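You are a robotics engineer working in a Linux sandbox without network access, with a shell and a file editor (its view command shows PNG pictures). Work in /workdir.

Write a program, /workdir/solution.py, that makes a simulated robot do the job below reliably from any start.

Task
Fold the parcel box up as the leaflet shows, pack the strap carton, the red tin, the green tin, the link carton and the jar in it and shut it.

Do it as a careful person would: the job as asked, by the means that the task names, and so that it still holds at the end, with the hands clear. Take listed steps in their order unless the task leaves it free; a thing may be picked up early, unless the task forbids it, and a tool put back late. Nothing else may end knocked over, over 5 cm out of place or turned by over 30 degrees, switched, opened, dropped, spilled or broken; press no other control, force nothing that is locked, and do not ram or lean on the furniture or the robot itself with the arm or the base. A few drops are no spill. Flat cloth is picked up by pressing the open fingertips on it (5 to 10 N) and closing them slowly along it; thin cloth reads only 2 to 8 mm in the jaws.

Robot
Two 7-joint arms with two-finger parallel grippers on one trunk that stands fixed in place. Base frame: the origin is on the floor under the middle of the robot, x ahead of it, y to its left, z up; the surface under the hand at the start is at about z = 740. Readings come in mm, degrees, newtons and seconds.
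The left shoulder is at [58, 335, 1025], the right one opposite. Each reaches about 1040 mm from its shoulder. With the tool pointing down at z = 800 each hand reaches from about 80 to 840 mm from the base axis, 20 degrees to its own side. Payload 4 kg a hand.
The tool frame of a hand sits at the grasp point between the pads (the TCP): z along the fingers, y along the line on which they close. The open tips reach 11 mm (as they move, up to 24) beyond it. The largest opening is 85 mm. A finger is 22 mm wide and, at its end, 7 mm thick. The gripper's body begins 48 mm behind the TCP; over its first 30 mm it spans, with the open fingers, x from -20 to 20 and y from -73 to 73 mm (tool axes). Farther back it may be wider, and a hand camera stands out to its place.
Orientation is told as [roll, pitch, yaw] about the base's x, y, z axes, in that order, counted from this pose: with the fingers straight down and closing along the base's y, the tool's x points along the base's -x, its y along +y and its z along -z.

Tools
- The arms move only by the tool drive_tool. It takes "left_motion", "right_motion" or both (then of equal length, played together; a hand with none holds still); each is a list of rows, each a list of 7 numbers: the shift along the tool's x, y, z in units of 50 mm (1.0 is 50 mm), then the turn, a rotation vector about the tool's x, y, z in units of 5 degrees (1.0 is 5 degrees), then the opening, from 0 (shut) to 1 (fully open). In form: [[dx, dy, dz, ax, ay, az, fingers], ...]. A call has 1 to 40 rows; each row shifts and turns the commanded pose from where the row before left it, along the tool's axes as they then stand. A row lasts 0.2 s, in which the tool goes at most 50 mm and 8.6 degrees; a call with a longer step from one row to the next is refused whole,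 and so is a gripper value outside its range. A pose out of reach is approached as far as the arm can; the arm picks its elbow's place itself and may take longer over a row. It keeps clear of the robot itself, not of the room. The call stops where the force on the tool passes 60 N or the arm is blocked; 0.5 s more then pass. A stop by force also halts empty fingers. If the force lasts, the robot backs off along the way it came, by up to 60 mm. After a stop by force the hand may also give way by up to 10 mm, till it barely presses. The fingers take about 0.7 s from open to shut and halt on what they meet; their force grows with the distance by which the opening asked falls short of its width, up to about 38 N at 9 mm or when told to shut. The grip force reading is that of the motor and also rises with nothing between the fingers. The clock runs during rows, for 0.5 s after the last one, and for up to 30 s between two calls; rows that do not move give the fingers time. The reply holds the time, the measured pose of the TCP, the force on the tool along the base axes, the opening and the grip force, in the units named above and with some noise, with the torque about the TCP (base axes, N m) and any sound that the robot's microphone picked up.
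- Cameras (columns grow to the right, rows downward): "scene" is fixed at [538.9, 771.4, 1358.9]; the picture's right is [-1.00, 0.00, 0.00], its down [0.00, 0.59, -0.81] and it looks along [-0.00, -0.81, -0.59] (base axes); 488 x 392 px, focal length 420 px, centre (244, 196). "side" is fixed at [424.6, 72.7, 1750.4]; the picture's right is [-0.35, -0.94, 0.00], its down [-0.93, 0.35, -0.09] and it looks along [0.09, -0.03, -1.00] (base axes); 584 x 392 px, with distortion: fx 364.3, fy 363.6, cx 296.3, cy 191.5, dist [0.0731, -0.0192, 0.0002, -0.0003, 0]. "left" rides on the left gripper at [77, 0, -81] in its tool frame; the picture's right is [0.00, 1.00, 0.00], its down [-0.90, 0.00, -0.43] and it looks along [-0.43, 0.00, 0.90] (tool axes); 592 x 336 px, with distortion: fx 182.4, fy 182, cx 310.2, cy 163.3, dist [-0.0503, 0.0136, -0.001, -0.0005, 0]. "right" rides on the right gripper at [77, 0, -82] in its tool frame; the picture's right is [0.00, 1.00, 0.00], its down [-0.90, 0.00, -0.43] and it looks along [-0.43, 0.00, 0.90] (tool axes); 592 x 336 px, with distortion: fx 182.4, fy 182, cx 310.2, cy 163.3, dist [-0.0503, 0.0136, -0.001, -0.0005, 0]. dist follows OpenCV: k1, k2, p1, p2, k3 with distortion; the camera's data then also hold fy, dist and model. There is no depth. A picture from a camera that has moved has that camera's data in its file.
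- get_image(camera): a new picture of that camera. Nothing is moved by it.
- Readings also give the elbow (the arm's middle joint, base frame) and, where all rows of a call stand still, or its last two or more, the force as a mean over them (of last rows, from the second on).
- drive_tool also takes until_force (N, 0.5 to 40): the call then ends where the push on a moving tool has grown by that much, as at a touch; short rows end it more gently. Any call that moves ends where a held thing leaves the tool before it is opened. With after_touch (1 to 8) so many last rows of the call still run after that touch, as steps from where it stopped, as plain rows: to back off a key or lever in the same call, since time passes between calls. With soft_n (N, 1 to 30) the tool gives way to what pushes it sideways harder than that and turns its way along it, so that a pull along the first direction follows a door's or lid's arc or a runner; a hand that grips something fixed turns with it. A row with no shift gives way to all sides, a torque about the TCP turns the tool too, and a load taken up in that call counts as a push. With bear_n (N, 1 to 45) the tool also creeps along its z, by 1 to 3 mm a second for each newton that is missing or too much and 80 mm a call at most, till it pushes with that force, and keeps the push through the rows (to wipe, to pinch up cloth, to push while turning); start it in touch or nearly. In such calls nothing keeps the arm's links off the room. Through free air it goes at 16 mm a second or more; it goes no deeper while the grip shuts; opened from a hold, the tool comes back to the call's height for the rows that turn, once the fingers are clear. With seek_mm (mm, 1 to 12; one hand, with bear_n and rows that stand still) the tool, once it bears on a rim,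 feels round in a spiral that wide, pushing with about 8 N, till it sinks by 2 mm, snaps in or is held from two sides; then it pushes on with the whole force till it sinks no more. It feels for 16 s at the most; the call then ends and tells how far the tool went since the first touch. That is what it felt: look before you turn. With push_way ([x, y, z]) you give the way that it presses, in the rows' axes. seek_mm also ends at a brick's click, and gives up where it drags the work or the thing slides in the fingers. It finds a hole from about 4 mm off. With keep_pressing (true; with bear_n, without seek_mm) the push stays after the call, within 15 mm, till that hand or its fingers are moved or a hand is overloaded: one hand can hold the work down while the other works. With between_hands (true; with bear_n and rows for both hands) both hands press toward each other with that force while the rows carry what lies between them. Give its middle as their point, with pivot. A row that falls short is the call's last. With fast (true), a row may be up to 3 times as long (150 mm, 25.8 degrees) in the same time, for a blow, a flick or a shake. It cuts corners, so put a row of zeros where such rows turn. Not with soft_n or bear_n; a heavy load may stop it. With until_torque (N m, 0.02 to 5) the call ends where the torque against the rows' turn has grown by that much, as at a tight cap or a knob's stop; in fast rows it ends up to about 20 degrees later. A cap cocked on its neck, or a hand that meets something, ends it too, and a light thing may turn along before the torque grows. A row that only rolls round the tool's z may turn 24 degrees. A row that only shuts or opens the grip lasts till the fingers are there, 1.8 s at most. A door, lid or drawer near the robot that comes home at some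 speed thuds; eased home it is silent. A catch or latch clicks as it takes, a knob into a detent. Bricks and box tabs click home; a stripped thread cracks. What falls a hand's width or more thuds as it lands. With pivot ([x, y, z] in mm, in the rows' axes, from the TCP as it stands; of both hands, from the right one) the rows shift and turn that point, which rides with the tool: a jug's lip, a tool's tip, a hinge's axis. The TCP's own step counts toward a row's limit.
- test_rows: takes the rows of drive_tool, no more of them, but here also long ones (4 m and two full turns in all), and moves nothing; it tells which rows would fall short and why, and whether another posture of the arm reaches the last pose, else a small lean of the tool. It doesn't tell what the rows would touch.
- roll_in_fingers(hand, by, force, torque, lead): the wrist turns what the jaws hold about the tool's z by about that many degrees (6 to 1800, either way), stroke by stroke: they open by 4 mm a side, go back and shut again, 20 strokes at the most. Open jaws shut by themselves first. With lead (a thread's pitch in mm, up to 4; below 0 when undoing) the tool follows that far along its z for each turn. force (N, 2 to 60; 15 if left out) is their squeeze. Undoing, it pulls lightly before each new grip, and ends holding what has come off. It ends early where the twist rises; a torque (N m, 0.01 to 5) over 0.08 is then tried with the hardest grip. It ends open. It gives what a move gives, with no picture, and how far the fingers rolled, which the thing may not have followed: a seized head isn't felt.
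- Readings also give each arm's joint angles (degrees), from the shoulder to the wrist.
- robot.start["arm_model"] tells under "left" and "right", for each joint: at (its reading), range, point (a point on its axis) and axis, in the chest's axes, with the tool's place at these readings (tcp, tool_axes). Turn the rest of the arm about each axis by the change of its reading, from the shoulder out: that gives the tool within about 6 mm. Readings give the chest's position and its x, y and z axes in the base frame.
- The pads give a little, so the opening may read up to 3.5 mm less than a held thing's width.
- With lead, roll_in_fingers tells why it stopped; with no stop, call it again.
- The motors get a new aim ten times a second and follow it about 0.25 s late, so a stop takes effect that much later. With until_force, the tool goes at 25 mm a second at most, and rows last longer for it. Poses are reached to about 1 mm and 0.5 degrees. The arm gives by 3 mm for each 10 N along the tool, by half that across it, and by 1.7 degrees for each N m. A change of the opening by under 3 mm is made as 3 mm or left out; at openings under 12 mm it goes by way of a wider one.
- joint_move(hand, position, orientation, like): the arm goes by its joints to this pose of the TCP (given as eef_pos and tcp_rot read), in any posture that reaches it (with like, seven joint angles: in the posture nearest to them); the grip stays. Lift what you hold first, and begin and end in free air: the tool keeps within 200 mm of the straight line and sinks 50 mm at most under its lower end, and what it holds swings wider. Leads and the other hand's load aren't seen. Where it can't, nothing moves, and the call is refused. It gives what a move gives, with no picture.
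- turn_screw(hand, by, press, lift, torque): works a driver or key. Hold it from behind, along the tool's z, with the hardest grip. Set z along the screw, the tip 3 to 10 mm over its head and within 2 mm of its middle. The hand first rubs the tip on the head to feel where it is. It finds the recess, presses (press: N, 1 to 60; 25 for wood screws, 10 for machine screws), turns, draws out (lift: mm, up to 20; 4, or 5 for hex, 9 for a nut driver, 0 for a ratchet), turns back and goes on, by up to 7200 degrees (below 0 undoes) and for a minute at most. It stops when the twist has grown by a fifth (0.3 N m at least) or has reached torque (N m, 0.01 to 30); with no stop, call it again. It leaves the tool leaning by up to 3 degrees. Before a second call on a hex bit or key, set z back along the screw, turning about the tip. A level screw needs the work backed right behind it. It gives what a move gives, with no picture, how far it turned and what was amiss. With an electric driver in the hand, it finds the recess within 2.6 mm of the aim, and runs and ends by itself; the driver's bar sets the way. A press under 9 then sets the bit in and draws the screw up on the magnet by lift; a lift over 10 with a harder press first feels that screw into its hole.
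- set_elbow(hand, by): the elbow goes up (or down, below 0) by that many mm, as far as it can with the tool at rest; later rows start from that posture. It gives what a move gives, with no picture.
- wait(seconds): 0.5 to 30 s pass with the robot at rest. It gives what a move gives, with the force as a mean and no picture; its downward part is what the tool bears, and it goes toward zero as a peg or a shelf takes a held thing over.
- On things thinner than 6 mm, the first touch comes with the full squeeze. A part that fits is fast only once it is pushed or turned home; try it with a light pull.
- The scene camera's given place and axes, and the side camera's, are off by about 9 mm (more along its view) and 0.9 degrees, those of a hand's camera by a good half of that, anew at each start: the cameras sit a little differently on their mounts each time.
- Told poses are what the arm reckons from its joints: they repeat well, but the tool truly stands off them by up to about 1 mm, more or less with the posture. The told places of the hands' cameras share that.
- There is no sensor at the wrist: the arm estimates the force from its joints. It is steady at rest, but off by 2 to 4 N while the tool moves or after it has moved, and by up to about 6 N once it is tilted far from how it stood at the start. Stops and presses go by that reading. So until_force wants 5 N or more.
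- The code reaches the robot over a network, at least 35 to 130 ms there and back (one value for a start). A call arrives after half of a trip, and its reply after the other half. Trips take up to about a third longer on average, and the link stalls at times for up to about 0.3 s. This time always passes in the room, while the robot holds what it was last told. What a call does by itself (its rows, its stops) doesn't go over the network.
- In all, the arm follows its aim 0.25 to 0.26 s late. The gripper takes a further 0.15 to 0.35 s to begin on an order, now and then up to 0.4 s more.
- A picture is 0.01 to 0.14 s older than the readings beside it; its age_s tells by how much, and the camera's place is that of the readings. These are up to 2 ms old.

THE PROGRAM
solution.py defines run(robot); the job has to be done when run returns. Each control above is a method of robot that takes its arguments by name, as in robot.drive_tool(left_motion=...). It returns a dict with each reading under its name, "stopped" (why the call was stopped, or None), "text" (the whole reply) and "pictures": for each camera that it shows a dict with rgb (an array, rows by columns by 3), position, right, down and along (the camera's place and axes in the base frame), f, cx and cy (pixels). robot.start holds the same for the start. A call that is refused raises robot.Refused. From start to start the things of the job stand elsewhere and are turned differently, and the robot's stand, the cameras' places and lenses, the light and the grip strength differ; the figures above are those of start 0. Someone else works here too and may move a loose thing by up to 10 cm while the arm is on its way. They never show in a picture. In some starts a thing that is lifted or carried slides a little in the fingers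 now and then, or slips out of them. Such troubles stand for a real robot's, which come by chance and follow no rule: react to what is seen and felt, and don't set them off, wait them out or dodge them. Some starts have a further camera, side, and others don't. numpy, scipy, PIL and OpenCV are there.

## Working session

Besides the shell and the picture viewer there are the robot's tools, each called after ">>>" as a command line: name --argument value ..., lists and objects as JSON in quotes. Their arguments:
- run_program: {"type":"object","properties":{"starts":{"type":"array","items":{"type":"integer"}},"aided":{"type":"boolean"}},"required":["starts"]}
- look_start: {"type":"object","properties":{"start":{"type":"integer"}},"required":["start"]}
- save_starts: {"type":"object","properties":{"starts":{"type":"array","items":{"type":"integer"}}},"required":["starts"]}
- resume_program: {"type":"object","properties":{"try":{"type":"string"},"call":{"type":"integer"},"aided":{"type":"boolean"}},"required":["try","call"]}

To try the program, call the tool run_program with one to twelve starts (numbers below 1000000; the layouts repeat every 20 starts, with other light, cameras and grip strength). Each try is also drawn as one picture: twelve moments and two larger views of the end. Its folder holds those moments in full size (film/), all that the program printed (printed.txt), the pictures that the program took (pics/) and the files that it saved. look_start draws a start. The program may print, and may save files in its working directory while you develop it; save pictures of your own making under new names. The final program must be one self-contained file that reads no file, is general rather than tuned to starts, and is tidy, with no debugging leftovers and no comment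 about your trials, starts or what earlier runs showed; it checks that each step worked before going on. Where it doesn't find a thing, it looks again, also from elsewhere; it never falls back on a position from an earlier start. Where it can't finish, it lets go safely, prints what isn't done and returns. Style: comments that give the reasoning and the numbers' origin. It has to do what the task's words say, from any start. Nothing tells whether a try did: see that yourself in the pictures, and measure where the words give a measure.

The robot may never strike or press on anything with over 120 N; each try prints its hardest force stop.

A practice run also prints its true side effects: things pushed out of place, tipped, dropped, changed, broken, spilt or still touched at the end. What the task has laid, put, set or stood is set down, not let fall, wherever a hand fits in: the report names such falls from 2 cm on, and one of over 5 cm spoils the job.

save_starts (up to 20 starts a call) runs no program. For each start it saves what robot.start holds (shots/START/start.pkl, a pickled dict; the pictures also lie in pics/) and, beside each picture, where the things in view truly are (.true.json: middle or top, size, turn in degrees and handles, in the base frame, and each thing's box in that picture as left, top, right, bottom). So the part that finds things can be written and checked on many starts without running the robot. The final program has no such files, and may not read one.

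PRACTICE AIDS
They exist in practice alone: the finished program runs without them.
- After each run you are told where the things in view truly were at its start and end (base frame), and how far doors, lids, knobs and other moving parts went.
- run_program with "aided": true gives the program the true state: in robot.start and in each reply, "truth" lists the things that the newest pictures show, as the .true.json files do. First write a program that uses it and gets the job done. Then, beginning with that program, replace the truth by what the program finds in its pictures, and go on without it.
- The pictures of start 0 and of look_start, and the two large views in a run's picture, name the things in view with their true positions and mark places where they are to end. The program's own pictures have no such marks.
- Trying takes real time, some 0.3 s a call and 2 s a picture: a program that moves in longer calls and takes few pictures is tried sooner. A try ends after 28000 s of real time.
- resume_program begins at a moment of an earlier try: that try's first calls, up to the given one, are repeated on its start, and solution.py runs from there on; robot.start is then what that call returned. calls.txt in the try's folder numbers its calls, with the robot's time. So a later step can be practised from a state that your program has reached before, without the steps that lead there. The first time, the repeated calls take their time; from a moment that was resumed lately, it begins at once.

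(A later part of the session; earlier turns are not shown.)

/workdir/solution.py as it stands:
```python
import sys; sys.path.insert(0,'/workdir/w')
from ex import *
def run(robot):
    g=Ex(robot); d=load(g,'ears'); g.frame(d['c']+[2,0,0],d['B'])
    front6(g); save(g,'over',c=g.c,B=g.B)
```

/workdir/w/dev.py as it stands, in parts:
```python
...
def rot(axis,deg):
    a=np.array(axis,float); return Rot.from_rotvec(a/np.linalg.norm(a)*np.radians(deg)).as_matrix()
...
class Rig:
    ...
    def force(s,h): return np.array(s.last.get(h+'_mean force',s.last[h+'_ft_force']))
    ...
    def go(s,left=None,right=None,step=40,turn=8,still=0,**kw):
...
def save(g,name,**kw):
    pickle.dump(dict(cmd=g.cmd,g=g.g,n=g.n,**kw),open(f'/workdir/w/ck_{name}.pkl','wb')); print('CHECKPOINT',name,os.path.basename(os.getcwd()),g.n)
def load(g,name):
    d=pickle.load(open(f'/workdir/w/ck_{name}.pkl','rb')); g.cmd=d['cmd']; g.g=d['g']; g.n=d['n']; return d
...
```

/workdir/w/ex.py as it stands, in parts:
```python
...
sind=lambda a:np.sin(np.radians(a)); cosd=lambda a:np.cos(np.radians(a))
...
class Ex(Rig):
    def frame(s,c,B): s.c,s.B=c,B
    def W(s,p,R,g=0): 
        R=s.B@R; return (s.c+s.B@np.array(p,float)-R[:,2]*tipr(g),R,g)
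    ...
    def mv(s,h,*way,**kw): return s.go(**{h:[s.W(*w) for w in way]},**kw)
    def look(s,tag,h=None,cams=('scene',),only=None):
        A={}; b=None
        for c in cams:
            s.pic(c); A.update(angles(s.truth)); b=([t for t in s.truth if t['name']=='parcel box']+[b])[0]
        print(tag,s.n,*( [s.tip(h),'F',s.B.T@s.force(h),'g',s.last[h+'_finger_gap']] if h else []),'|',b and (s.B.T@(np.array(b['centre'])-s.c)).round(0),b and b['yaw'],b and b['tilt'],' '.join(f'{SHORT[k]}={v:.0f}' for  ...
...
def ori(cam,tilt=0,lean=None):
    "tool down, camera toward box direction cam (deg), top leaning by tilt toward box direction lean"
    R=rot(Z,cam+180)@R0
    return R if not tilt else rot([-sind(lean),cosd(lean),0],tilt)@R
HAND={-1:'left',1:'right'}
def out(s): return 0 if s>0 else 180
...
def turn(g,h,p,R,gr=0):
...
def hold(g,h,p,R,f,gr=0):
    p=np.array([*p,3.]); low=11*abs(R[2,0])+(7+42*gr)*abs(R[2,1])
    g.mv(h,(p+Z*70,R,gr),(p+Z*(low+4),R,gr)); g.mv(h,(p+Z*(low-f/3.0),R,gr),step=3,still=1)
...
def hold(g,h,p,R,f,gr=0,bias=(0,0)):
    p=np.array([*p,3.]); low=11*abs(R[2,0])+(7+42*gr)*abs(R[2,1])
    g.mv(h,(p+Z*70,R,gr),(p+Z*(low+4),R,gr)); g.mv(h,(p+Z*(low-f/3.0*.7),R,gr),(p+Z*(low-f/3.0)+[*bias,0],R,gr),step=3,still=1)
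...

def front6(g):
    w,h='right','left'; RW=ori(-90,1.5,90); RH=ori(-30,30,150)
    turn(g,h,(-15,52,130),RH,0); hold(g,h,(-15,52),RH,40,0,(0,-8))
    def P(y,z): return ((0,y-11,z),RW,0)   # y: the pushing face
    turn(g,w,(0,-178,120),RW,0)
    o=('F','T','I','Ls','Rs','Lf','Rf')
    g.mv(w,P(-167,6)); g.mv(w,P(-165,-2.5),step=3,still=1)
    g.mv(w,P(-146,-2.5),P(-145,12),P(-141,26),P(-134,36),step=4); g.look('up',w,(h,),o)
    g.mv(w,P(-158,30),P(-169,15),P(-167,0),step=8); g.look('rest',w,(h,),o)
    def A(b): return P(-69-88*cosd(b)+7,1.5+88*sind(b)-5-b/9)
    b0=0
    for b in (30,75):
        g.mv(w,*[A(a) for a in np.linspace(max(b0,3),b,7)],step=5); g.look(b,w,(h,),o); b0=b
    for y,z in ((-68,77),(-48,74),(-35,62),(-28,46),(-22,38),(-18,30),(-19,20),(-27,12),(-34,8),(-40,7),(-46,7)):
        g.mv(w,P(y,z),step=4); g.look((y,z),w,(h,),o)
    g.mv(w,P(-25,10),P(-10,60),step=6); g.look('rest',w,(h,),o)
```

>>> resume_program --try "runs/014_start17" --call 101 --aided true

```text
start 17: the program ran to its end; ended at 248 s after 38 calls; force stops 2, the hardest at 65 N; side effects: post back is still touched; picture: runs/021_start17/film.png
truly, at the start (base frame, mm): parcel box middle [428.0, 11.0, 741.0], turned -94.0 degrees; strap carton middle [389.0, 269.0, 749.0], turned -45.0 degrees; parcel box inside top [430.0, 10.0, 743.0], turned -94.0 degrees; red tin middle [250.0, 263.0, 752.0], turned -135.0 degrees; green tin middle [291.0, -189.0, 752.0], turned 27.0 degrees; link carton middle [473.0, -269.0, 749.0], turned -45.0 degrees; jar middle [443.0, -204.0, 754.0], turned -139.0 degrees; parcel box right back ear middle [510.0, -123.0, 741.0], turned to 0.0 degrees (shut 90.0, open 0.0); parcel box left back ear middle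 [526.0, 132.0, 741.0], turned to 0.0 degrees (shut 90.0, open 0.0); parcel box right side middle [420.0, -117.0, 741.0], turned to 0.0 degrees (shut 90.0, open 0.0); parcel box left side middle [436.0, 138.0, 741.0], turned to 0.0 degrees (shut 90.0, open 0.0); parcel box right lid wing middle [599.0, -119.0, 741.0], turned to 0.0 degrees (shut 90.0, open 0.0); parcel box left lid wing middle [614.0, 117.0, 741.0], turned to 0.0 degrees (shut 90.0, open 0.0); parcel box right front ear middle [327.0, -111.0, 741.0], turned to -0.0 degrees (shut 90.0, open 0.0); parcel box left front ear middle [344.0, 144.0, 741.0], turned to -0.0 degrees (shut 90.0, open 0.0); parcel box back wall middle [519.0, 5.0, 741.0], turned to -0.0 degrees (shut 90.0, open 0.0)
truly, at the end (base frame, mm): parcel box middle [398.0, 11.0, 741.0], turned -95.0 degrees; strap carton middle [389.0, 269.0, 749.0], turned -45.0 degrees; parcel box inside top [400.0, 11.0, 743.0], turned -95.0 degrees; red tin middle [250.0, 263.0, 752.0], turned -135.0 degrees; green tin middle [291.0, -189.0, 752.0], turned 27.0 degrees; link carton middle [473.0, -269.0, 749.0], turned -45.0 degrees; jar middle [443.0, -204.0, 754.0], turned -139.0 degrees; parcel box back wall middle [489.0, 4.0, 741.0], turned to -0.0 degrees (shut 90.0, open 0.0); parcel box left back ear middle [472.0, 89.0, 765.0], turned to 85.8 degrees (shut 90.0, open 0.0); parcel box inner wall middle [320.0, 17.0, 798.0], turned to 28.7 degrees (shut 90.0, open 0.0); parcel box lid middle [574.0, -3.0, 742.0], turned to 0.0 degrees (shut 90.0, open 0.0); parcel box front wall middle [316.0, 18.0, 759.0], turned to 53.2 degrees (shut 90.0, open 0.0); parcel box wall top middle [305.0, 18.0, 779.0], turned to 51.9 degrees (shut 90.0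, open 0.0); parcel box right back ear middle [459.0, -78.0, 764.0], turned to 85.1 degrees (shut 90.0, open 0.0); parcel box left side middle [407.0, 119.0, 763.0], turned to 85.2 degrees (shut 90.0, open 0.0); parcel box left front ear middle [336.0, 98.0, 765.0], turned to 83.7 degrees (shut 90.0, open 0.0)
truly, parts that move: parcel box right back ear turns from 90 (shut) to 0 (open) degrees: 0 at the start, 0 to 85.5 on the way, 85.1 at the end; parcel box left back ear turns from 90 (shut) to 0 (open) degrees: 0 at the start, 0 to 86.3 on the way, 85.8 at the end; parcel box right side turns from 90 (shut) to 0 (open) degrees: 0 at the start, 0 to 90 on the way, 86.1 at the end; parcel box left side turns from 90 (shut) to 0 (open) degrees: 0 at the start, 0 to 90 on the way, 85.2 at the end; parcel box right lid wing turns from 90 (shut) to 0 (open) degrees: 0 at the start, 0 to 0 on the way, 0 at the end; parcel box left lid wing turns from 90 (shut) to 0 (open) degrees: 0 at the start, 0 to 0 on the way, 0 at the end; parcel box right front ear turns from 90 (shut) to 0 (open) degrees: -0 at the start, -0 to 123.7 on the way, 84.4 at the end; parcel box left front ear turns from 90 (shut) to 0 (open) degrees: -0 at the start, -0 to 116.5 on the way, 83.7 at the end
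up 109 [   0.8 -151.8   36.9] F [  5.4 -12.3   5.4] g 0.0 | [1. 3. 1.] -93.0 0 I=16 T=36 Ls=78 Lf=83 Rf=84
rest 111 [  -0.3 -178.5   -0.2] F [ 0.8 -2.5  2.3] g 0.0 | [1. 3. 1.] -93.0 0 I=2 T=14 Ls=78 Lf=83 Rf=84
30 113 [  -0.2 -150.9   36.2] F [ 1.8 -5.4 -1. ] g 0.0 | [1. 2. 2.] -93.0 0 I=9 T=28 F=14 Ls=78 Lf=83 Rf=84
75 115 [ -0.2 -97.1  73.4] F [ 1.5 -4.6  0. ] g 0.0 | [1. 2. 1.] -93.0 0 I=10 T=29 F=60 Ls=78 Lf=83 Rf=84
(-68, 77) 117 [ -0.2 -79.2  76.8] F [-0.4 -4.1  0.2] g 0.0 | [1. 2. 1.] -93.0 0 I=8 T=26 F=76 Ls=78 Lf=86 Rf=87
(-48, 74) 119 [ -0.  -60.2  73.9] F [-0.4 -5.1  1.2] g 0.0 | [1. 2. 1.] -93.0 0 I=8 T=25 F=92 Ls=78 Lf=95 Rf=98
(-35, 62) 121 [ -0.3 -47.6  63.8] F [-0.5 -6.6  4.6] g 0.0 | [1. 2. 1.] -93.0 0 I=13 T=43 F=94 Ls=77 Lf=109 Rf=121
(-28, 46) 123 [ -0.4 -42.   53.1] F [ 2.8 -9.2 16.4] g 0.0 | [1. 2. 1.] -93.0 0 I=18 T=58 F=94 Lf=116 Ls=80 Rf=123
(-22, 38) 125 [ -1.  -40.7  49.9] F [  6.  -17.5  27.5] g 0.0 | [1. 2. 1.] -93.0 0 I=32 T=52 F=94 Lf=116 Ls=81 Rf=122
(-18, 30) 127 [ -1.9 -38.3  48.2] F [  8.3 -21.6  40.2] g 0.0 | [1. 2. 1.] -93.0 0 I=37 T=50 F=94 Lf=116 Ls=81 Rf=122
  TXT ['stops so far: 1, the hardest at 62 N', 'stopped in row 3 (right hand): the force on the tool passed its limit at 62 N (the readings are from after the stop); the commanded pose is now the measured one']
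(-19, 20) 129 [ -2.  -36.8  49.2] F [-1.  -1.2  5.1] g 0.0 | [1. 2. 1.] -93.0 0 I=34 T=54 F=92 Lf=108 Ls=82 Rf=108
  TXT ['stops so far: 2, the hardest at 65 N', 'stopped in row 10 (right hand): the force on the tool passed its limit at 65 N (the readings are from after the stop); the commanded pose is now the measured one']
(-27, 12) 131 [ -2.1 -34.4  47.6] F [ 0.5 -2.   4.4] g 0.0 | [1. 3. 1.] -93.0 0 I=32 T=59 F=91 Lf=98 Ls=84 Rf=98
  TXT ['stops so far: 2, the hardest at 65 N']
(-34, 8) 133 [ -0.7 -43.1   9.2] F [-0.3  1.5  6.8] g 0.0 | [ 2. -7.  1.] -93.0 0 I=60 T=98 F=88 Lf=90 Rf=90 Ls=90 Rs=90
  TXT ['stops so far: 2, the hardest at 65 N']
(-40, 7) 135 [ -0.2 -51.5   5.9] F [-0.1  0.1  2.3] g 0.0 | [  2. -32.   1.] -95.0 0 I=39 F=80 T=79 Lf=89 Rf=89 Ls=89 Rs=89
  TXT ['stops so far: 2, the hardest at 65 N']
(-46, 7) 137 [  0.  -58.5   6.3] F [ 0.6 -2.9  1.4] g 0.0 | [  2. -32.   1.] -95.0 0 F=53 I=29 T=52 Lf=84 Rf=84 Ls=85 Rs=86
  TXT ['stops so far: 2, the hardest at 65 N']
rest 139 [ -0.5 -24.5  58.8] F [ 2.9 -5.5  1. ] g 0.0 | [  2. -32.   1.] -95.0 0 I=29 F=53 T=52 Ls=85 Lf=84 Rs=86
CHECKPOINT over 021_start17 139
```

```bash
cd /workdir; cat >> w/ex.py <<'E'

def square(g):
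    R={s:ori(out(s),0,0) for s in (-1,1)}
    for s in (-1,1): turn(g,HAND[s],(s*140,0,100),R[s])
    for x,z,st in ((135,30,30),(117,30,4),(135,30,8),(140,120,30)):
        g.go(**{HAND[s]:[g.W((s*x,0,z),R[s])] for s in (-1,1)},step=st,still=2)
    g.look('square',None,('scene','side'))
def front7(g):
    w,h='right','left'; RW=ori(-90,1.5,90); RH=ori(-30,30,150)
    turn(g,h,(-15,52,130),RH,0); hold(g,h,(-15,52),RH,40,0,(0,-8))
    def P(y,z): return ((0,y-11,z),RW,0)   # y: the pushing face
    turn(g,w,(0,-178,120),RW,0)
    o=('F','T','I','Ls','Rs','Lf','Rf')
    g.mv(w,P(-167,6)); g.mv(w,P(-165,-2.5),step=3,still=1)
    g.mv(w,P(-146,-2.5),P(-145,12),P(-141,26),P(-135,34),step=4)
    g.mv(w,P(-158,30),P(-169,15),P(-167,0),step=8); g.look('rest',w,(h,),o)
    def A(b): return P(-69-88*cosd(b)+7,1.5+88*sind(b)-5-b/9)
    g.mv(w,*[A(a) for a in np.linspace(3,75,13)],P(-68,77),P(-50,74),step=5); g.look('up',w,(h,),o)
    save(g,'up',c=g.c,B=g.B)
    for y,z in ((-37,62),(-28,46),(-22,38),(-18,30),(-19,20),(-27,12),(-34,8),(-40,7),(-46,7)):
        g.mv(w,P(y,z),step=4); g.look((y,z),w,(h,),o)
    g.mv(w,P(-25,10),P(-10,60),step=6); g.look('rest',w,(h,),o)
E
sed -i 's/front6(g)/square(g); front7(g)/' solution.py
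```

```text
(no output)
```

>>> resume_program --try "runs/014_start17" --call 101 --aided true

```text
start 17: the program ran to its end; ended at 264 s after 39 calls; force stops 0; side effects: post is still touched; picture: runs/022_start17/film.png
truly, at the start (base frame, mm): parcel box middle [428.0, 11.0, 741.0], turned -94.0 degrees; strap carton middle [389.0, 269.0, 749.0], turned -45.0 degrees; parcel box inside top [430.0, 10.0, 743.0], turned -94.0 degrees; red tin middle [250.0, 263.0, 752.0], turned -135.0 degrees; green tin middle [291.0, -189.0, 752.0], turned 27.0 degrees; link carton middle [473.0, -269.0, 749.0], turned -45.0 degrees; jar middle [443.0, -204.0, 754.0], turned -139.0 degrees; parcel box right back ear middle [510.0, -123.0, 741.0], turned to 0.0 degrees (shut 90.0, open 0.0); parcel box left back ear middle [526.0, 132.0, 741.0], turned to 0.0 degrees (shut 90.0, open 0.0); parcel box right side middle [420.0, -117.0, 741.0], turned to 0.0 degrees (shut 90.0, open 0.0); parcel box left side middle [436.0, 138.0, 741.0], turned to 0.0 degrees (shut 90.0, open 0.0); parcel box right lid wing middle [599.0, -119.0, 741.0], turned to 0.0 degrees (shut 90.0, open 0.0); parcel box left lid wing middle [614.0, 117.0, 741.0], turned to 0.0 degrees (shut 90.0, open 0.0); parcel box right front ear middle [327.0, -111.0, 741.0], turned to -0.0 degrees (shut 90.0, open 0.0); parcel box left front ear middle [344.0, 144.0, 741.0], turned to -0.0 degrees (shut 90.0, open 0.0); parcel box back wall middle [519.0, 5.0, 741.0], turned to -0.0 degrees (shut 90.0, open 0.0)
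truly, at the end (base frame, mm): parcel box middle [425.0, 10.0, 741.0], turned -95.0 degrees; strap carton middle [389.0, 269.0, 749.0], turned -45.0 degrees; parcel box inside top [427.0, 10.0, 743.0], turned -95.0 degrees; red tin middle [250.0, 263.0, 752.0], turned -135.0 degrees; green tin middle [291.0, -189.0, 752.0], turned 27.0 degrees; link carton middle [473.0, -269.0, 749.0], turned -45.0 degrees; jar middle [443.0, -204.0, 754.0], turned -139.0 degrees; parcel box back wall middle [515.0, 3.0, 742.0], turned to 0.2 degrees (shut 90.0, open 0.0); parcel box left back ear middle [499.0, 88.0, 765.0], turned to 86.2 degrees (shut 90.0, open 0.0); parcel box inner wall middle [347.0, 16.0, 796.0], turned to 31.8 degrees (shut 90.0, open 0.0); parcel box wall top middle [330.0, 18.0, 779.0], turned to 54.9 degrees (shut 90.0, open 0.0); parcel box front wall middle [343.0, 17.0, 759.0], turned to 51.6 degrees (shut 90.0, open 0.0); parcel box left side middle [434.0, 118.0, 763.0], turned to 85.2 degrees (shut 90.0, open 0.0); parcel box left front ear middle [363.0, 97.0, 765.0], turned to 83.4 degrees (shut 90.0, open 0.0); parcel box right back ear middle [486.0, -79.0, 764.0], turned to 85.5 degrees (shut 90.0, open 0.0); parcel box right front ear middle [350.0, -65.0, 765.0], turned to 84.1 degrees (shut 90.0, open 0.0)
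truly, parts that move: parcel box right back ear turns from 90 (shut) to 0 (open) degrees: 0 at the start, 0 to 85.5 on the way, 85.5 at the end; parcel box left back ear turns from 90 (shut) to 0 (open) degrees: 0 at the start, 0 to 86.3 on the way, 86.2 at the end; parcel box right side turns from 90 (shut) to 0 (open) degrees: 0 at the start, 0 to 92.1 on the way, 86.2 at the end; parcel box left side turns from 90 (shut) to 0 (open) degrees: 0 at the start, 0 to 92.1 on the way, 85.2 at the end; parcel box right lid wing turns from 90 (shut) to 0 (open) degrees: 0 at the start, 0 to 0 on the way, 0 at the end; parcel box left lid wing turns from 90 (shut) to 0 (open) degrees: 0 at the start, 0 to 0 on the way, 0 at the end; parcel box right front ear turns from 90 (shut) to 0 (open) degrees: -0 at the start, -0 to 102.8 on the way, 84.1 at the end; parcel box left front ear turns from 90 (shut) to 0 (open) degrees: -0 at the start, -0 to 99.8 on the way, 83.4 at the end
square 109 | [-0. -0.  2.] -94.0 0 Rs=86 Ls=85 Rb=86 Lf=83 Lb=86 Rf=84
rest 118 [  -0.7 -177.6    0.3] F [-0.9 -3.   1. ] g 0.0 | [0. 3. 1.] -94.0 0 T=11 Ls=85 Lf=83
up 120 [ -0.4 -61.2  74.7] F [ 0.1 -6.9  4.2] g 0.0 | [0. 3. 1.] -94.0 0 I=7 T=23 F=91 Ls=83 Lf=92 Rf=92
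CHECKPOINT up 022_start17 120
(-37, 62) 122 [ -0.5 -49.1  64.1] F [ 0.9 -5.1  7.1] g 0.0 | [0. 3. 1.] -94.0 0 I=12 T=46 F=91 Ls=83 Lf=96 Rf=98
(-28, 46) 124 [ -0.7 -40.4  49.3] F [ 0.1 -6.6  9.3] g 0.0 | [0. 3. 1.] -94.0 0 I=26 T=61 F=92 Lf=100 Rf=102 Ls=84
(-22, 38) 126 [ -1.9 -35.9  47. ] F [  3.4 -11.6  20. ] g 0.0 | [0. 3. 1.] -94.0 0 I=29 T=63 F=91 Lf=100 Rf=102 Ls=84
(-18, 30) 128 [ -2.  -35.3  45.4] F [  6.1 -17.6  34.6] g 0.0 | [0. 3. 1.] -94.0 0 I=31 T=64 F=91 Lf=100 Rf=102 Ls=85
(-19, 20) 130 [ -0.8 -27.   23.4] F [ 0.5 -1.5  5.8] g 0.0 | [0. 3. 1.] -94.0 0 I=48 T=88 F=90 Lf=93 Rf=93 Ls=89
(-27, 12) 132 [ -0.  -32.9  15.3] F [-1.5  2.9  3.9] g 0.0 | [0. 2. 1.] -94.0 0 I=54 T=97 F=88 Lf=90 Rf=90 Ls=90
(-34, 8) 134 [ -0.2 -37.2  12.8] F [1.2 4.3 8.8] g 0.0 | [0. 1. 1.] -94.0 0 I=60 T=98 F=88 Lf=90 Rf=90 Ls=90
(-40, 7) 136 [ -0.5 -41.1  13. ] F [0.3 8.8 9.1] g 0.0 | [ 1. -3.  1.] -94.0 0 I=61 T=97 F=88 Lf=90 Rf=90 Ls=90
(-46, 7) 138 [ -0.7 -43.8  12.8] F [-0.8 13.3 10.7] g 0.0 | [ 1. -5.  1.] -95.0 0 I=61 T=97 F=88 Lf=90 Rf=90 Ls=90
rest 140 [ -0.3 -25.3  57.8] F [  0.6 -10.   -4.2] g 0.0 | [ 1. -5.  1.] -95.0 0 I=32 T=55 F=52 Ls=85 Lf=83 Rf=84
CHECKPOINT over 022_start17 140
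```

```bash
cd /workdir; cat >> w/ex.py <<'E'

def front8(g):
    w,h='right','left'; RW=ori(0,1.5,90); RH=ori(-30,30,150)
    turn(g,h,(-15,52,130),RH,0); hold(g,h,(-15,52),RH,40,0,(0,-10))
    def P(y,z): return ((0,y-7,z),RW,0)   # y: the pushing face
    def Q(y,z,t):
        R=ori(0,t,90); return (np.array([0,y,z])+R[:,1]*np.sign(R[1,1])*7,R,0)
    turn(g,w,(0,-178,120),RW,0)
    o=('F','T','I','Ls','Rs','Lf','Rf')
    g.mv(w,P(-167,6)); g.mv(w,P(-165,-2.5),step=3,still=1)
    g.mv(w,P(-145,-2.5),P(-144,12),P(-140,26),P(-134,34),step=4)
    g.mv(w,P(-158,30),P(-169,15),P(-167,0),step=8); g.look('rest',w,(h,),o)
    def A(b): return P(-69-88*cosd(b)+7,1.5+88*sind(b)-6-b/40)
    g.mv(w,*[A(a) for a in np.linspace(4,75,13)],P(-66,82),P(-48,79),step=5); g.look('up',w,(h,),o)
    g.mv(w,P(-32,65),step=4); g.look('60',w,(h,),o)
    for y,z,t in ((-37,46,1.5),(-35,30,4),(-40,19,8),(-48,14,12)):
        g.mv(w,Q(y,z,t),step=4); g.look((y,z),w,(h,),o)
    p,R=g.cmd[h]; g.go(**{h:[(p+g.B[:,1]*14,R)]},step=4)
    for y,z,t in ((-54,14,12),(-60,15,12),(-66,15,12),(-72,15,12)):
        p,R=g.cmd[h]; g.go(**{h:[(p+g.B[:,1]*2,R)],w:[g.W(*Q(y,z,t))]},step=3); g.look((y,z),w,(h,),o); print(g.B.T@g.force(h))
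    g.mv(w,Q(-45,15,12),P(-20,70),step=6); g.look('rest',w,(h,),o)
E
sed -i 's/front7(g)/front8(g)/' solution.py
```

```text
(no output)
```

>>> resume_program --try "runs/014_start17" --call 101 --aided true

```text
start 17: the program ran to its end; ended at 261 s after 40 calls; force stops 0; side effects: post is still touched; picture: runs/023_start17/film.png
truly, at the start (base frame, mm): parcel box middle [428.0, 11.0, 741.0], turned -94.0 degrees; strap carton middle [389.0, 269.0, 749.0], turned -45.0 degrees; parcel box inside top [430.0, 10.0, 743.0], turned -94.0 degrees; red tin middle [250.0, 263.0, 752.0], turned -135.0 degrees; green tin middle [291.0, -189.0, 752.0], turned 27.0 degrees; link carton middle [473.0, -269.0, 749.0], turned -45.0 degrees; jar middle [443.0, -204.0, 754.0], turned -139.0 degrees; parcel box right back ear middle [510.0, -123.0, 741.0], turned to 0.0 degrees (shut 90.0, open 0.0); parcel box left back ear middle [526.0, 132.0, 741.0], turned to 0.0 degrees (shut 90.0, open 0.0); parcel box right side middle [420.0, -117.0, 741.0], turned to 0.0 degrees (shut 90.0, open 0.0); parcel box left side middle [436.0, 138.0, 741.0], turned to 0.0 degrees (shut 90.0, open 0.0); parcel box right lid wing middle [599.0, -119.0, 741.0], turned to 0.0 degrees (shut 90.0, open 0.0); parcel box left lid wing middle [614.0, 117.0, 741.0], turned to 0.0 degrees (shut 90.0, open 0.0); parcel box right front ear middle [327.0, -111.0, 741.0], turned to -0.0 degrees (shut 90.0, open 0.0); parcel box left front ear middle [344.0, 144.0, 741.0], turned to -0.0 degrees (shut 90.0, open 0.0); parcel box back wall middle [519.0, 5.0, 741.0], turned to -0.0 degrees (shut 90.0, open 0.0)
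truly, at the end (base frame, mm): parcel box middle [431.0, 9.0, 741.0], turned -94.0 degrees; strap carton middle [389.0, 269.0, 749.0], turned -45.0 degrees; parcel box inside top [433.0, 8.0, 743.0], turned -94.0 degrees; red tin middle [250.0, 263.0, 752.0], turned -135.0 degrees; green tin middle [291.0, -189.0, 752.0], turned 27.0 degrees; link carton middle [473.0, -269.0, 749.0], turned -45.0 degrees; jar middle [443.0, -204.0, 754.0], turned -139.0 degrees; parcel box back wall middle [521.0, 2.0, 741.0], turned to 0.3 degrees (shut 90.0, open 0.0); parcel box left back ear middle [504.0, 87.0, 765.0], turned to 86.2 degrees (shut 90.0, open 0.0); parcel box inner wall middle [354.0, 14.0, 795.0], turned to 32.1 degrees (shut 90.0, open 0.0); parcel box wall top middle [337.0, 16.0, 779.0], turned to 56.4 degrees (shut 90.0, open 0.0); parcel box front wall middle [349.0, 15.0, 759.0], turned to 51.8 degrees (shut 90.0, open 0.0); parcel box left side middle [439.0, 117.0, 763.0], turned to 85.2 degrees (shut 90.0, open 0.0); parcel box right back ear middle [492.0, -80.0, 764.0], turned to 85.5 degrees (shut 90.0, open 0.0); parcel box left front ear middle [368.0, 95.0, 765.0], turned to 83.4 degrees (shut 90.0, open 0.0); parcel box right front ear middle [357.0, -67.0, 765.0], turned to 84.1 degrees (shut 90.0, open 0.0)
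truly, parts that move: parcel box right back ear turns from 90 (shut) to 0 (open) degrees: 0 at the start, 0 to 85.5 on the way, 85.5 at the end; parcel box left back ear turns from 90 (shut) to 0 (open) degrees: 0 at the start, 0 to 86.3 on the way, 86.2 at the end; parcel box right side turns from 90 (shut) to 0 (open) degrees: 0 at the start, 0 to 92.1 on the way, 86.2 at the end; parcel box left side turns from 90 (shut) to 0 (open) degrees: 0 at the start, 0 to 92.1 on the way, 85.2 at the end; parcel box right lid wing turns from 90 (shut) to 0 (open) degrees: 0 at the start, 0 to 0 on the way, 0 at the end; parcel box left lid wing turns from 90 (shut) to 0 (open) degrees: 0 at the start, 0 to 0 on the way, 0 at the end; parcel box right front ear turns from 90 (shut) to 0 (open) degrees: -0 at the start, -0 to 98.8 on the way, 84.1 at the end; parcel box left front ear turns from 90 (shut) to 0 (open) degrees: -0 at the start, -0 to 98.9 on the way, 83.4 at the end
square 109 | [-0. -0.  2.] -94.0 0 Rs=86 Ls=85 Rb=86 Lf=83 Lb=86 Rf=84
rest 118 [   0.1 -174.7   -0.2] F [-0.5 -1.1  1.8] g 0.0 | [0. 1. 1.] -93.0 0 T=8 Ls=85 Lf=83
up 120 [  0.2 -55.2  79.7] F [-2.1 -3.   4.3] g 0.0 | [0. 1. 1.] -93.0 0 I=7 T=30 F=86 Ls=83 Lf=89 Rf=89
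60 122 [ -0.2 -39.8  67.1] F [ 0.1 -4.3  5.3] g 0.0 | [0. 1. 1.] -93.0 0 I=12 T=45 F=91 Ls=83 Lf=95 Rf=95
(-37, 46) 124 [ -0.2 -32.6  47.8] F [ 0.6 -6.6  8.1] g 0.0 | [0. 1. 1.] -93.0 0 I=16 T=72 F=91 Lf=99 Ls=86 Rf=99
(-35, 30) 126 [ -0.7 -27.6  31.7] F [-0.5 -4.1  7.2] g 0.0 | [0. 1. 1.] -93.0 0 I=30 T=86 F=91 Lf=94 Rf=94 Ls=89
(-40, 19) 128 [  0.1 -30.8  20.7] F [1.4 1.7 8.7] g 0.0 | [0. 1. 1.] -93.0 0 I=33 T=98 F=91 Lf=93 Rf=93 Ls=90
(-48, 14) 130 [  0.3 -37.5  16. ] F [2.4 1.8 9.7] g 0.0 | [ 1. -0.  1.] -93.0 0 I=46 T=98 F=90 Lf=92 Rf=92 Ls=90
(-54, 14) 133 [  0.2 -41.4  13.3] F [1.5 7.8 3. ] g 0.0 | [ 1. -0.  1.] -93.0 0 I=56 T=98 F=90 Lf=90 Rf=90 Ls=90
[ -6.  -14.9  25.8]
(-60, 15) 135 [  0.6 -42.8  13.5] F [ 1.3 12.7  0.5] g 0.0 | [2. 0. 1.] -93.0 0 I=60 T=97 F=88 Lf=90 Rf=90 Ls=90
[ -4.8 -17.5  25.3]
(-66, 15) 137 [  0.8 -43.   14. ] F [ 0.6 20.3 -1.6] g 0.0 | [2. 0. 1.] -93.0 0 I=60 T=97 F=88 Lf=90 Rf=90 Ls=90
[ -3.8 -16.7  25.5]
(-72, 15) 139 [  0.2 -47.   16.1] F [-0.2 23.3  0.9] g 0.0 | [ 2. -3.  1.] -94.0 0 I=61 T=97 F=88 Lf=90 Rf=90 Ls=90
[ -3.1 -15.8  27.2]
rest 141 [ -0.2 -27.6  69.1] F [ 0.3 -0.7  2.6] g 0.0 | [1. 1. 1.] -94.0 0 I=32 T=56 F=52 Ls=85 Lf=83 Rf=84
CHECKPOINT over 023_start17 141
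```

```bash
cd /workdir; cat >> w/ex.py <<'E'

def P(y,z): return ((0,y-7,z),ori(0,1.5,90),0)   # y: the pushing face
def Q(y,z,t):
    R=ori(0,t,90); return (np.array([0,y,z])+R[:,1]*np.sign(R[1,1])*7,R,0)
o=('F','T','I','Ls','Rs','Lf','Rf')
def front9(g):
    w,h='right','left'; RW=ori(0,1.5,90); RH=ori(-30,30,150)
    turn(g,h,(-15,52,130),RH,0); hold(g,h,(-15,52),RH,40,0,(0,-10))
    turn(g,w,(0,-178,120),RW,0)
    g.mv(w,P(-167,6)); g.mv(w,P(-165,-2.5),step=3,still=1)
    g.mv(w,P(-145,-2.5),P(-144,12),P(-140,26),P(-134,34),step=4)
    g.mv(w,P(-158,30),P(-169,15),P(-167,0),step=8)
    def A(b): return P(-69-88*cosd(b)+7,1.5+88*sind(b)-6-b/40)
    g.mv(w,*[A(a) for a in np.linspace(4,75,13)],P(-66,82),P(-48,79),P(-32,65),Q(-37,46,1.5),Q(-34,30,4),step=5); g.look('up',w,(h,),o)
    save(g,'rolled',c=g.c,B=g.B)
def latch(g):
    w,h='right','left'
    p,R=g.cmd[h]; g.go(**{h:[(p+g.B[:,1]*14+R[:,2]*7,R)]},step=4)
    for y,z,t in ((-36,16,8),(-42,8,12),(-48,5,12)):
        g.mv(w,Q(y,z,t),step=4); g.look((y,z),w,(h,),o)
    for y,z,t in ((-56,7,12),(-63,10,12),(-70,13,12),(-77,15,12),(-84,15,12)):
        p,R=g.cmd[h]; g.go(**{h:[(p+g.B[:,1]*3,R)],w:[g.W(*Q(y,z,t))]},step=3); g.look((y,z),w,(h,),o); print(g.B.T@g.force(h))
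    g.mv(w,Q(-45,15,12),P(-20,70),step=6); g.look('rest',w,(h,),o)
E
sed -i 's/front8(g)/front9(g); latch(g)/' solution.py
```

```text
(no output)
```

>>> resume_program --try "runs/014_start17" --call 101 --aided true

```text
start 17: the program ran to its end; ended at 263 s after 38 calls; force stops 0; side effects: post is still touched; picture: runs/024_start17/film.png
truly, at the start (base frame, mm): parcel box middle [428.0, 11.0, 741.0], turned -94.0 degrees; strap carton middle [389.0, 269.0, 749.0], turned -45.0 degrees; parcel box inside top [430.0, 10.0, 743.0], turned -94.0 degrees; red tin middle [250.0, 263.0, 752.0], turned -135.0 degrees; green tin middle [291.0, -189.0, 752.0], turned 27.0 degrees; link carton middle [473.0, -269.0, 749.0], turned -45.0 degrees; jar middle [443.0, -204.0, 754.0], turned -139.0 degrees; parcel box right back ear middle [510.0, -123.0, 741.0], turned to 0.0 degrees (shut 90.0, open 0.0); parcel box left back ear middle [526.0, 132.0, 741.0], turned to 0.0 degrees (shut 90.0, open 0.0); parcel box right side middle [420.0, -117.0, 741.0], turned to 0.0 degrees (shut 90.0, open 0.0); parcel box left side middle [436.0, 138.0, 741.0], turned to 0.0 degrees (shut 90.0, open 0.0); parcel box right lid wing middle [599.0, -119.0, 741.0], turned to 0.0 degrees (shut 90.0, open 0.0); parcel box left lid wing middle [614.0, 117.0, 741.0], turned to 0.0 degrees (shut 90.0, open 0.0); parcel box right front ear middle [327.0, -111.0, 741.0], turned to -0.0 degrees (shut 90.0, open 0.0); parcel box left front ear middle [344.0, 144.0, 741.0], turned to -0.0 degrees (shut 90.0, open 0.0); parcel box back wall middle [519.0, 5.0, 741.0], turned to -0.0 degrees (shut 90.0, open 0.0)
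truly, at the end (base frame, mm): parcel box middle [434.0, 6.0, 741.0], turned -95.0 degrees; strap carton middle [389.0, 269.0, 749.0], turned -45.0 degrees; parcel box inside top [436.0, 6.0, 743.0], turned -95.0 degrees; red tin middle [250.0, 263.0, 752.0], turned -135.0 degrees; green tin middle [291.0, -189.0, 752.0], turned 27.0 degrees; link carton middle [473.0, -269.0, 749.0], turned -45.0 degrees; jar middle [443.0, -204.0, 754.0], turned -139.0 degrees; parcel box back wall middle [525.0, -1.0, 741.0], turned to 0.4 degrees (shut 90.0, open 0.0); parcel box inner wall middle [359.0, 13.0, 792.0], turned to 45.8 degrees (shut 90.0, open 0.0); parcel box left back ear middle [509.0, 85.0, 765.0], turned to 86.2 degrees (shut 90.0, open 0.0); parcel box wall top middle [340.0, 14.0, 779.0], turned to 52.8 degrees (shut 90.0, open 0.0); parcel box front wall middle [352.0, 13.0, 758.0], turned to 51.3 degrees (shut 90.0, open 0.0); parcel box left side middle [444.0, 114.0, 763.0], turned to 85.2 degrees (shut 90.0, open 0.0); parcel box right back ear middle [495.0, -83.0, 764.0], turned to 85.5 degrees (shut 90.0, open 0.0); parcel box left front ear middle [373.0, 93.0, 765.0], turned to 83.3 degrees (shut 90.0, open 0.0); parcel box right front ear middle [359.0, -69.0, 765.0], turned to 84.1 degrees (shut 90.0, open 0.0)
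truly, parts that move: parcel box right back ear turns from 90 (shut) to 0 (open) degrees: 0 at the start, 0 to 85.5 on the way, 85.5 at the end; parcel box left back ear turns from 90 (shut) to 0 (open) degrees: 0 at the start, 0 to 86.3 on the way, 86.2 at the end; parcel box right side turns from 90 (shut) to 0 (open) degrees: 0 at the start, 0 to 92.1 on the way, 86.2 at the end; parcel box left side turns from 90 (shut) to 0 (open) degrees: 0 at the start, 0 to 92.1 on the way, 85.2 at the end; parcel box right lid wing turns from 90 (shut) to 0 (open) degrees: 0 at the start, 0 to 0 on the way, 0 at the end; parcel box left lid wing turns from 90 (shut) to 0 (open) degrees: 0 at the start, 0 to 0 on the way, 0 at the end; parcel box right front ear turns from 90 (shut) to 0 (open) degrees: -0 at the start, -0 to 95.2 on the way, 84.1 at the end; parcel box left front ear turns from 90 (shut) to 0 (open) degrees: -0 at the start, -0 to 95.2 on the way, 83.3 at the end
square 109 | [-0. -0.  2.] -94.0 0 Rs=86 Ls=85 Rb=86 Lf=83 Lb=86 Rf=84
up 120 [ -0.3 -26.   32.1] F [ 0.7 -2.7  8.4] g 0.0 | [0. 1. 1.] -93.0 0 I=52 T=64 F=91 Lf=95 Rf=95 Ls=86
CHECKPOINT rolled 024_start17 120
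(-36, 16) 123 [  0.2 -27.3  16.9] F [ 1.3 -2.3  4.6] g 0.0 | [0. 1. 1.] -93.0 0 I=55 T=80 F=91 Lf=94 Rf=94 Ls=88
(-42, 8) 125 [ -0.1 -32.8   9.9] F [ 3.4 -1.5  7.1] g 0.0 | [1. 1. 1.] -93.0 0 I=59 T=88 F=88 Lf=89 Rf=89 Ls=89
(-48, 5) 127 [ -0.  -37.5   5.5] F [1.4 2.5 3.8] g 0.0 | [1. 1. 1.] -93.0 0 I=64 T=94 F=88 Lf=90 Rf=90 Ls=89
(-56, 7) 129 [  0.5 -38.7   6.2] F [ 0.6 10.7 -1.9] g 0.0 | [1. 1. 1.] -93.0 0 I=65 T=94 F=88 Lf=90 Rf=90 Ls=90
[-10.5 -14.   38. ]
(-63, 10) 131 [  1.  -40.6   9.9] F [ 0.4 17.4 -2.6] g 0.0 | [1. 1. 1.] -93.0 0 I=66 T=94 F=88 Lf=90 Rf=90 Ls=90
[-11.6 -18.8  40. ]
(-70, 13) 133 [  1.4 -42.1  13.1] F [ 1.6 25.2 -3.8] g 0.0 | [2. 1. 1.] -93.0 0 I=67 T=93 F=88 Lf=90 Rf=90 Ls=90
[-10.9 -22.1  40.4]
(-77, 15) 135 [  1.1 -46.7  15. ] F [ 0.5 27.4 -4.1] g 0.0 | [ 3. -1.  1.] -94.0 0 I=81 T=84 F=88 Lf=90 Rf=90 Ls=90
[ -7.6 -23.5  38.7]
(-84, 15) 137 [  1.  -47.5  15.3] F [ 3.3 30.  -1. ] g 0.0 | [ 3. -1.  1.] -94.0 0 I=86 T=81 F=88 Lf=90 Rf=90 Ls=89
[ -7.4 -24.7  40.9]
rest 139 [  0.9 -27.5  69.4] F [-0.3 -1.4  0.5] g 0.0 | [4. 4. 1.] -95.0 0 I=46 T=53 F=51 Ls=85 Lf=83 Rf=84
CHECKPOINT over 024_start17 139
```

```bash
cd /workdir; cat >> w/ex.py <<'E'

def pinch(g):
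    w,h='right','left'
    def Q2(y,z,t,l):
        R=rot(Y,l)@ori(0,t,90); return (np.array([0,y,z+11*sind(l)])+R[:,1]*np.sign(R[1,1])*7,R,0)
    g.mv(w,Q2(-37,18,8,6),Q2(-45,12,12,12),step=4); g.look('246',w,(h,),o)
    p,R=g.cmd[h]; g.go(**{h:[(p+g.B[:,1]*10-R[:,2]*14,R),(p-g.B[:,0]*60+Z*120,R)]},step=20)
    RP=ori(180,12,180); turn(g,h,(-65,-55,110),RP,.6); g.look('there',h,(h,),o)
    g.mv(h,((-62,-56,50),RP,.6),((-62,-56,8),RP,.6),step=10); g.look('down',h,(h,),o)
    g.mv(h,((-62,-58,8),RP,.35),step=3,still=2); g.look('.35',h,(h,),o)
    g.mv(h,((-62,-62,8),RP,.15),step=3,still=3); g.look('.15',h,(h,),o)
    g.mv(h,((-62,-65,8),RP,0),step=3,still=5); g.look('0',h,(h,),o); print(g.last['left_finger_force'])
    g.mv(w,Q2(-30,14,12,12),Q2(-20,80,12,12),step=8); g.look('w off',h,(h,),o)
    save(g,'pinched',c=g.c,B=g.B)
    g.mv(h,((-62,-60,8),RP,.6),step=3,still=5); g.mv(h,((-62,-60,90),RP,.6)); g.look('open',h,(h,),o)
E
cat > solution.py <<'E'
import sys; sys.path.insert(0,'/workdir/w')
from ex import *
def run(robot):
    g=Ex(robot); d=load(g,'rolled'); g.frame(d['c'],d['B'])
    pinch(g)
E
```

```text
(no output)
```

>>> resume_program --try "runs/024_start17" --call 120 --aided true

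```text
start 17: the program ran to its end; ended at 271 s after 18 calls; force stops 0; side effects: none; picture: runs/025_start17/film.png
truly, at the start (base frame, mm): parcel box middle [428.0, 11.0, 741.0], turned -94.0 degrees; strap carton middle [389.0, 269.0, 749.0], turned -45.0 degrees; parcel box inside top [430.0, 10.0, 743.0], turned -94.0 degrees; red tin middle [250.0, 263.0, 752.0], turned -135.0 degrees; green tin middle [291.0, -189.0, 752.0], turned 27.0 degrees; link carton middle [473.0, -269.0, 749.0], turned -45.0 degrees; jar middle [443.0, -204.0, 754.0], turned -139.0 degrees; parcel box right back ear middle [510.0, -123.0, 741.0], turned to 0.0 degrees (shut 90.0, open 0.0); parcel box left back ear middle [526.0, 132.0, 741.0], turned to 0.0 degrees (shut 90.0, open 0.0); parcel box right side middle [420.0, -117.0, 741.0], turned to 0.0 degrees (shut 90.0, open 0.0); parcel box left side middle [436.0, 138.0, 741.0], turned to 0.0 degrees (shut 90.0, open 0.0); parcel box right lid wing middle [599.0, -119.0, 741.0], turned to 0.0 degrees (shut 90.0, open 0.0); parcel box left lid wing middle [614.0, 117.0, 741.0], turned to 0.0 degrees (shut 90.0, open 0.0); parcel box right front ear middle [327.0, -111.0, 741.0], turned to -0.0 degrees (shut 90.0, open 0.0); parcel box left front ear middle [344.0, 144.0, 741.0], turned to -0.0 degrees (shut 90.0, open 0.0); parcel box back wall middle [519.0, 5.0, 741.0], turned to -0.0 degrees (shut 90.0, open 0.0)
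truly, at the end (base frame, mm): parcel box middle [430.0, 10.0, 742.0], turned -93.0 degrees; strap carton middle [389.0, 269.0, 749.0], turned -45.0 degrees; parcel box inside top [431.0, 10.0, 743.0], turned -93.0 degrees; red tin middle [250.0, 263.0, 752.0], turned -135.0 degrees; green tin middle [291.0, -189.0, 752.0], turned 27.0 degrees; jar middle [443.0, -204.0, 754.0], turned -139.0 degrees; parcel box wall top middle [364.0, 14.0, 786.0], turned to 69.8 degrees (shut 90.0, open 0.0); parcel box left front ear middle [369.0, 94.0, 764.0], turned to 89.6 degrees (shut 90.0, open 0.0); parcel box inner wall middle [367.0, 14.0, 766.0], turned to 108.5 degrees (shut 90.0, open 0.0); parcel box front wall middle [360.0, 14.0, 763.0], turned to 89.7 degrees (shut 90.0, open 0.0); parcel box left side middle [436.0, 117.0, 763.0], turned to 88.4 degrees (shut 90.0, open 0.0); parcel box right front ear middle [359.0, -66.0, 764.0], turned to 89.6 degrees (shut 90.0, open 0.0); parcel box right side middle [423.0, -97.0, 763.0], turned to 88.5 degrees (shut 90.0, open 0.0); parcel box right back ear middle [492.0, -77.0, 764.0], turned to 85.1 degrees (shut 90.0, open 0.0); parcel box left back ear middle [502.0, 88.0, 764.0], turned to 85.8 degrees (shut 90.0, open 0.0); parcel box back wall middle [520.0, 4.0, 742.0], turned to -0.0 degrees (shut 90.0, open 0.0)
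truly, parts that move: parcel box right back ear turns from 90 (shut) to 0 (open) degrees: 0 at the start, 0 to 85.5 on the way, 85.1 at the end; parcel box left back ear turns from 90 (shut) to 0 (open) degrees: 0 at the start, 0 to 86.3 on the way, 85.8 at the end; parcel box right side turns from 90 (shut) to 0 (open) degrees: 0 at the start, 0 to 92.1 on the way, 88.5 at the end; parcel box left side turns from 90 (shut) to 0 (open) degrees: 0 at the start, 0 to 92.1 on the way, 88.4 at the end; parcel box right lid wing turns from 90 (shut) to 0 (open) degrees: 0 at the start, 0 to 0 on the way, 0 at the end; parcel box left lid wing turns from 90 (shut) to 0 (open) degrees: 0 at the start, 0 to 0 on the way, 0 at the end; parcel box right front ear turns from 90 (shut) to 0 (open) degrees: -0 at the start, -0 to 95.2 on the way, 89.6 at the end; parcel box left front ear turns from 90 (shut) to 0 (open) degrees: -0 at the start, -0 to 95.2 on the way, 89.6 at the end
246 122 [ -0.4 -34.8  14.5] F [1.8 1.8 5.1] g 0.0 | [ 1. -0.  1.] -93.0 0 I=58 T=87 F=87 Rf=89 Lf=89 Ls=89 Rs=89
there 125 [-65.6 -57.3 111.2] F [ 0.8  0.3 -0.4] g 51.5 | [  0. -12.   1.] -93.0 0 I=49 T=86 F=86 Rf=89 Lf=89 Rs=89 Ls=89
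down 127 [-62.9 -57.9   8.6] F [ 1.3 -2.2  1.5] g 51.5 | [  1. -12.   1.] -94.0 0 Lf=89 I=48 T=87 F=87 Ls=89 Rf=89 Rs=89
.35 129 [-63.  -59.9   8.6] F [-0.8 -1.5  0.4] g 32.0 | [ 1. -5.  3.] -94.0 1 Lf=89 I=73 T=77 F=87 Ls=88 Rf=89 Rs=88
.15 131 [-62.6 -64.3   8.9] F [-0.  -1.8  0.2] g 17.2 | [ 1. -2.  3.] -93.0 1 Lf=90 I=94 T=76 F=89 Ls=88 Rf=90 Rs=89
0 133 [-63.7 -67.1   8. ] F [ 0.4  0.3 -0.7] g 9.2 | [ 1. -1.  4.] -93.0 0 Lf=90 I=110 T=70 F=90 Ls=88 Rf=90 Rs=88
39.9
w off 135 [-63.6 -67.2   8. ] F [ 0.2  0.2 -0.8] g 9.2 | [ 1. -1.  4.] -93.0 0 Lf=90 I=110 F=90 T=70 Ls=88 Rf=90 Rs=88
CHECKPOINT pinched 025_start17 135
open 138 [-62.5 -62.3  90.8] F [ 1.   0.1 -0.1] g 51.2 | [ 1. -0.  2.] -93.0 0 T=70 Lf=90 I=108 F=90 Ls=88 Rf=90 Rs=88
```

```bash
cd /workdir; cat >> w/ex.py <<'E'

def pinch(g):
    w,h='right','left'
    def Q2(y,z,t,l):
        R=rot(Y,l)@ori(0,t,90); return (np.array([0,y,z+11*sind(l)])+R[:,1]*np.sign(R[1,1])*7,R,0)
    g.mv(w,Q2(-36,20,8,12),step=4); g.look('220',w,(h,),o)
    p,R=g.cmd[h]; g.go(**{h:[(p+g.B[:,1]*8-R[:,2]*14,R),(p-g.B[:,0]*60+Z*120,R)]},step=20)
    RP=ori(180,12,180); turn(g,h,(-65,-55,110),RP,.8)
    g.mv(h,((-62,-55,50),RP,.8),((-62,-55,11),RP,.8),step=10); g.look('down',h,(h,),o)
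    g.mv(h,((-62,-56,11),RP,.45),((-62,-58,11),RP,.3),((-62,-62,11),RP,.15),((-62,-65,11),RP,0),step=1,still=3); g.look('0',h,(h,),o); print(g.last['left_finger_force'])
    g.mv(w,Q2(-20,80,8,12),step=8)
    for z in (6,2,-2):
        g.mv(h,((-62,-65,z),RP,0),step=2,still=2); g.look(z,h,(h,),o)
    g.mv(h,((-62,-65,9),RP,0),step=4,still=2)
    save(g,'pinched',c=g.c,B=g.B)
    g.mv(h,((-62,-65,9),RP,.6),step=3,still=5); g.mv(h,((-62,-60,90),RP,.6)); g.look('open',h,(h,),o)
E
```

```text
(no output)
```

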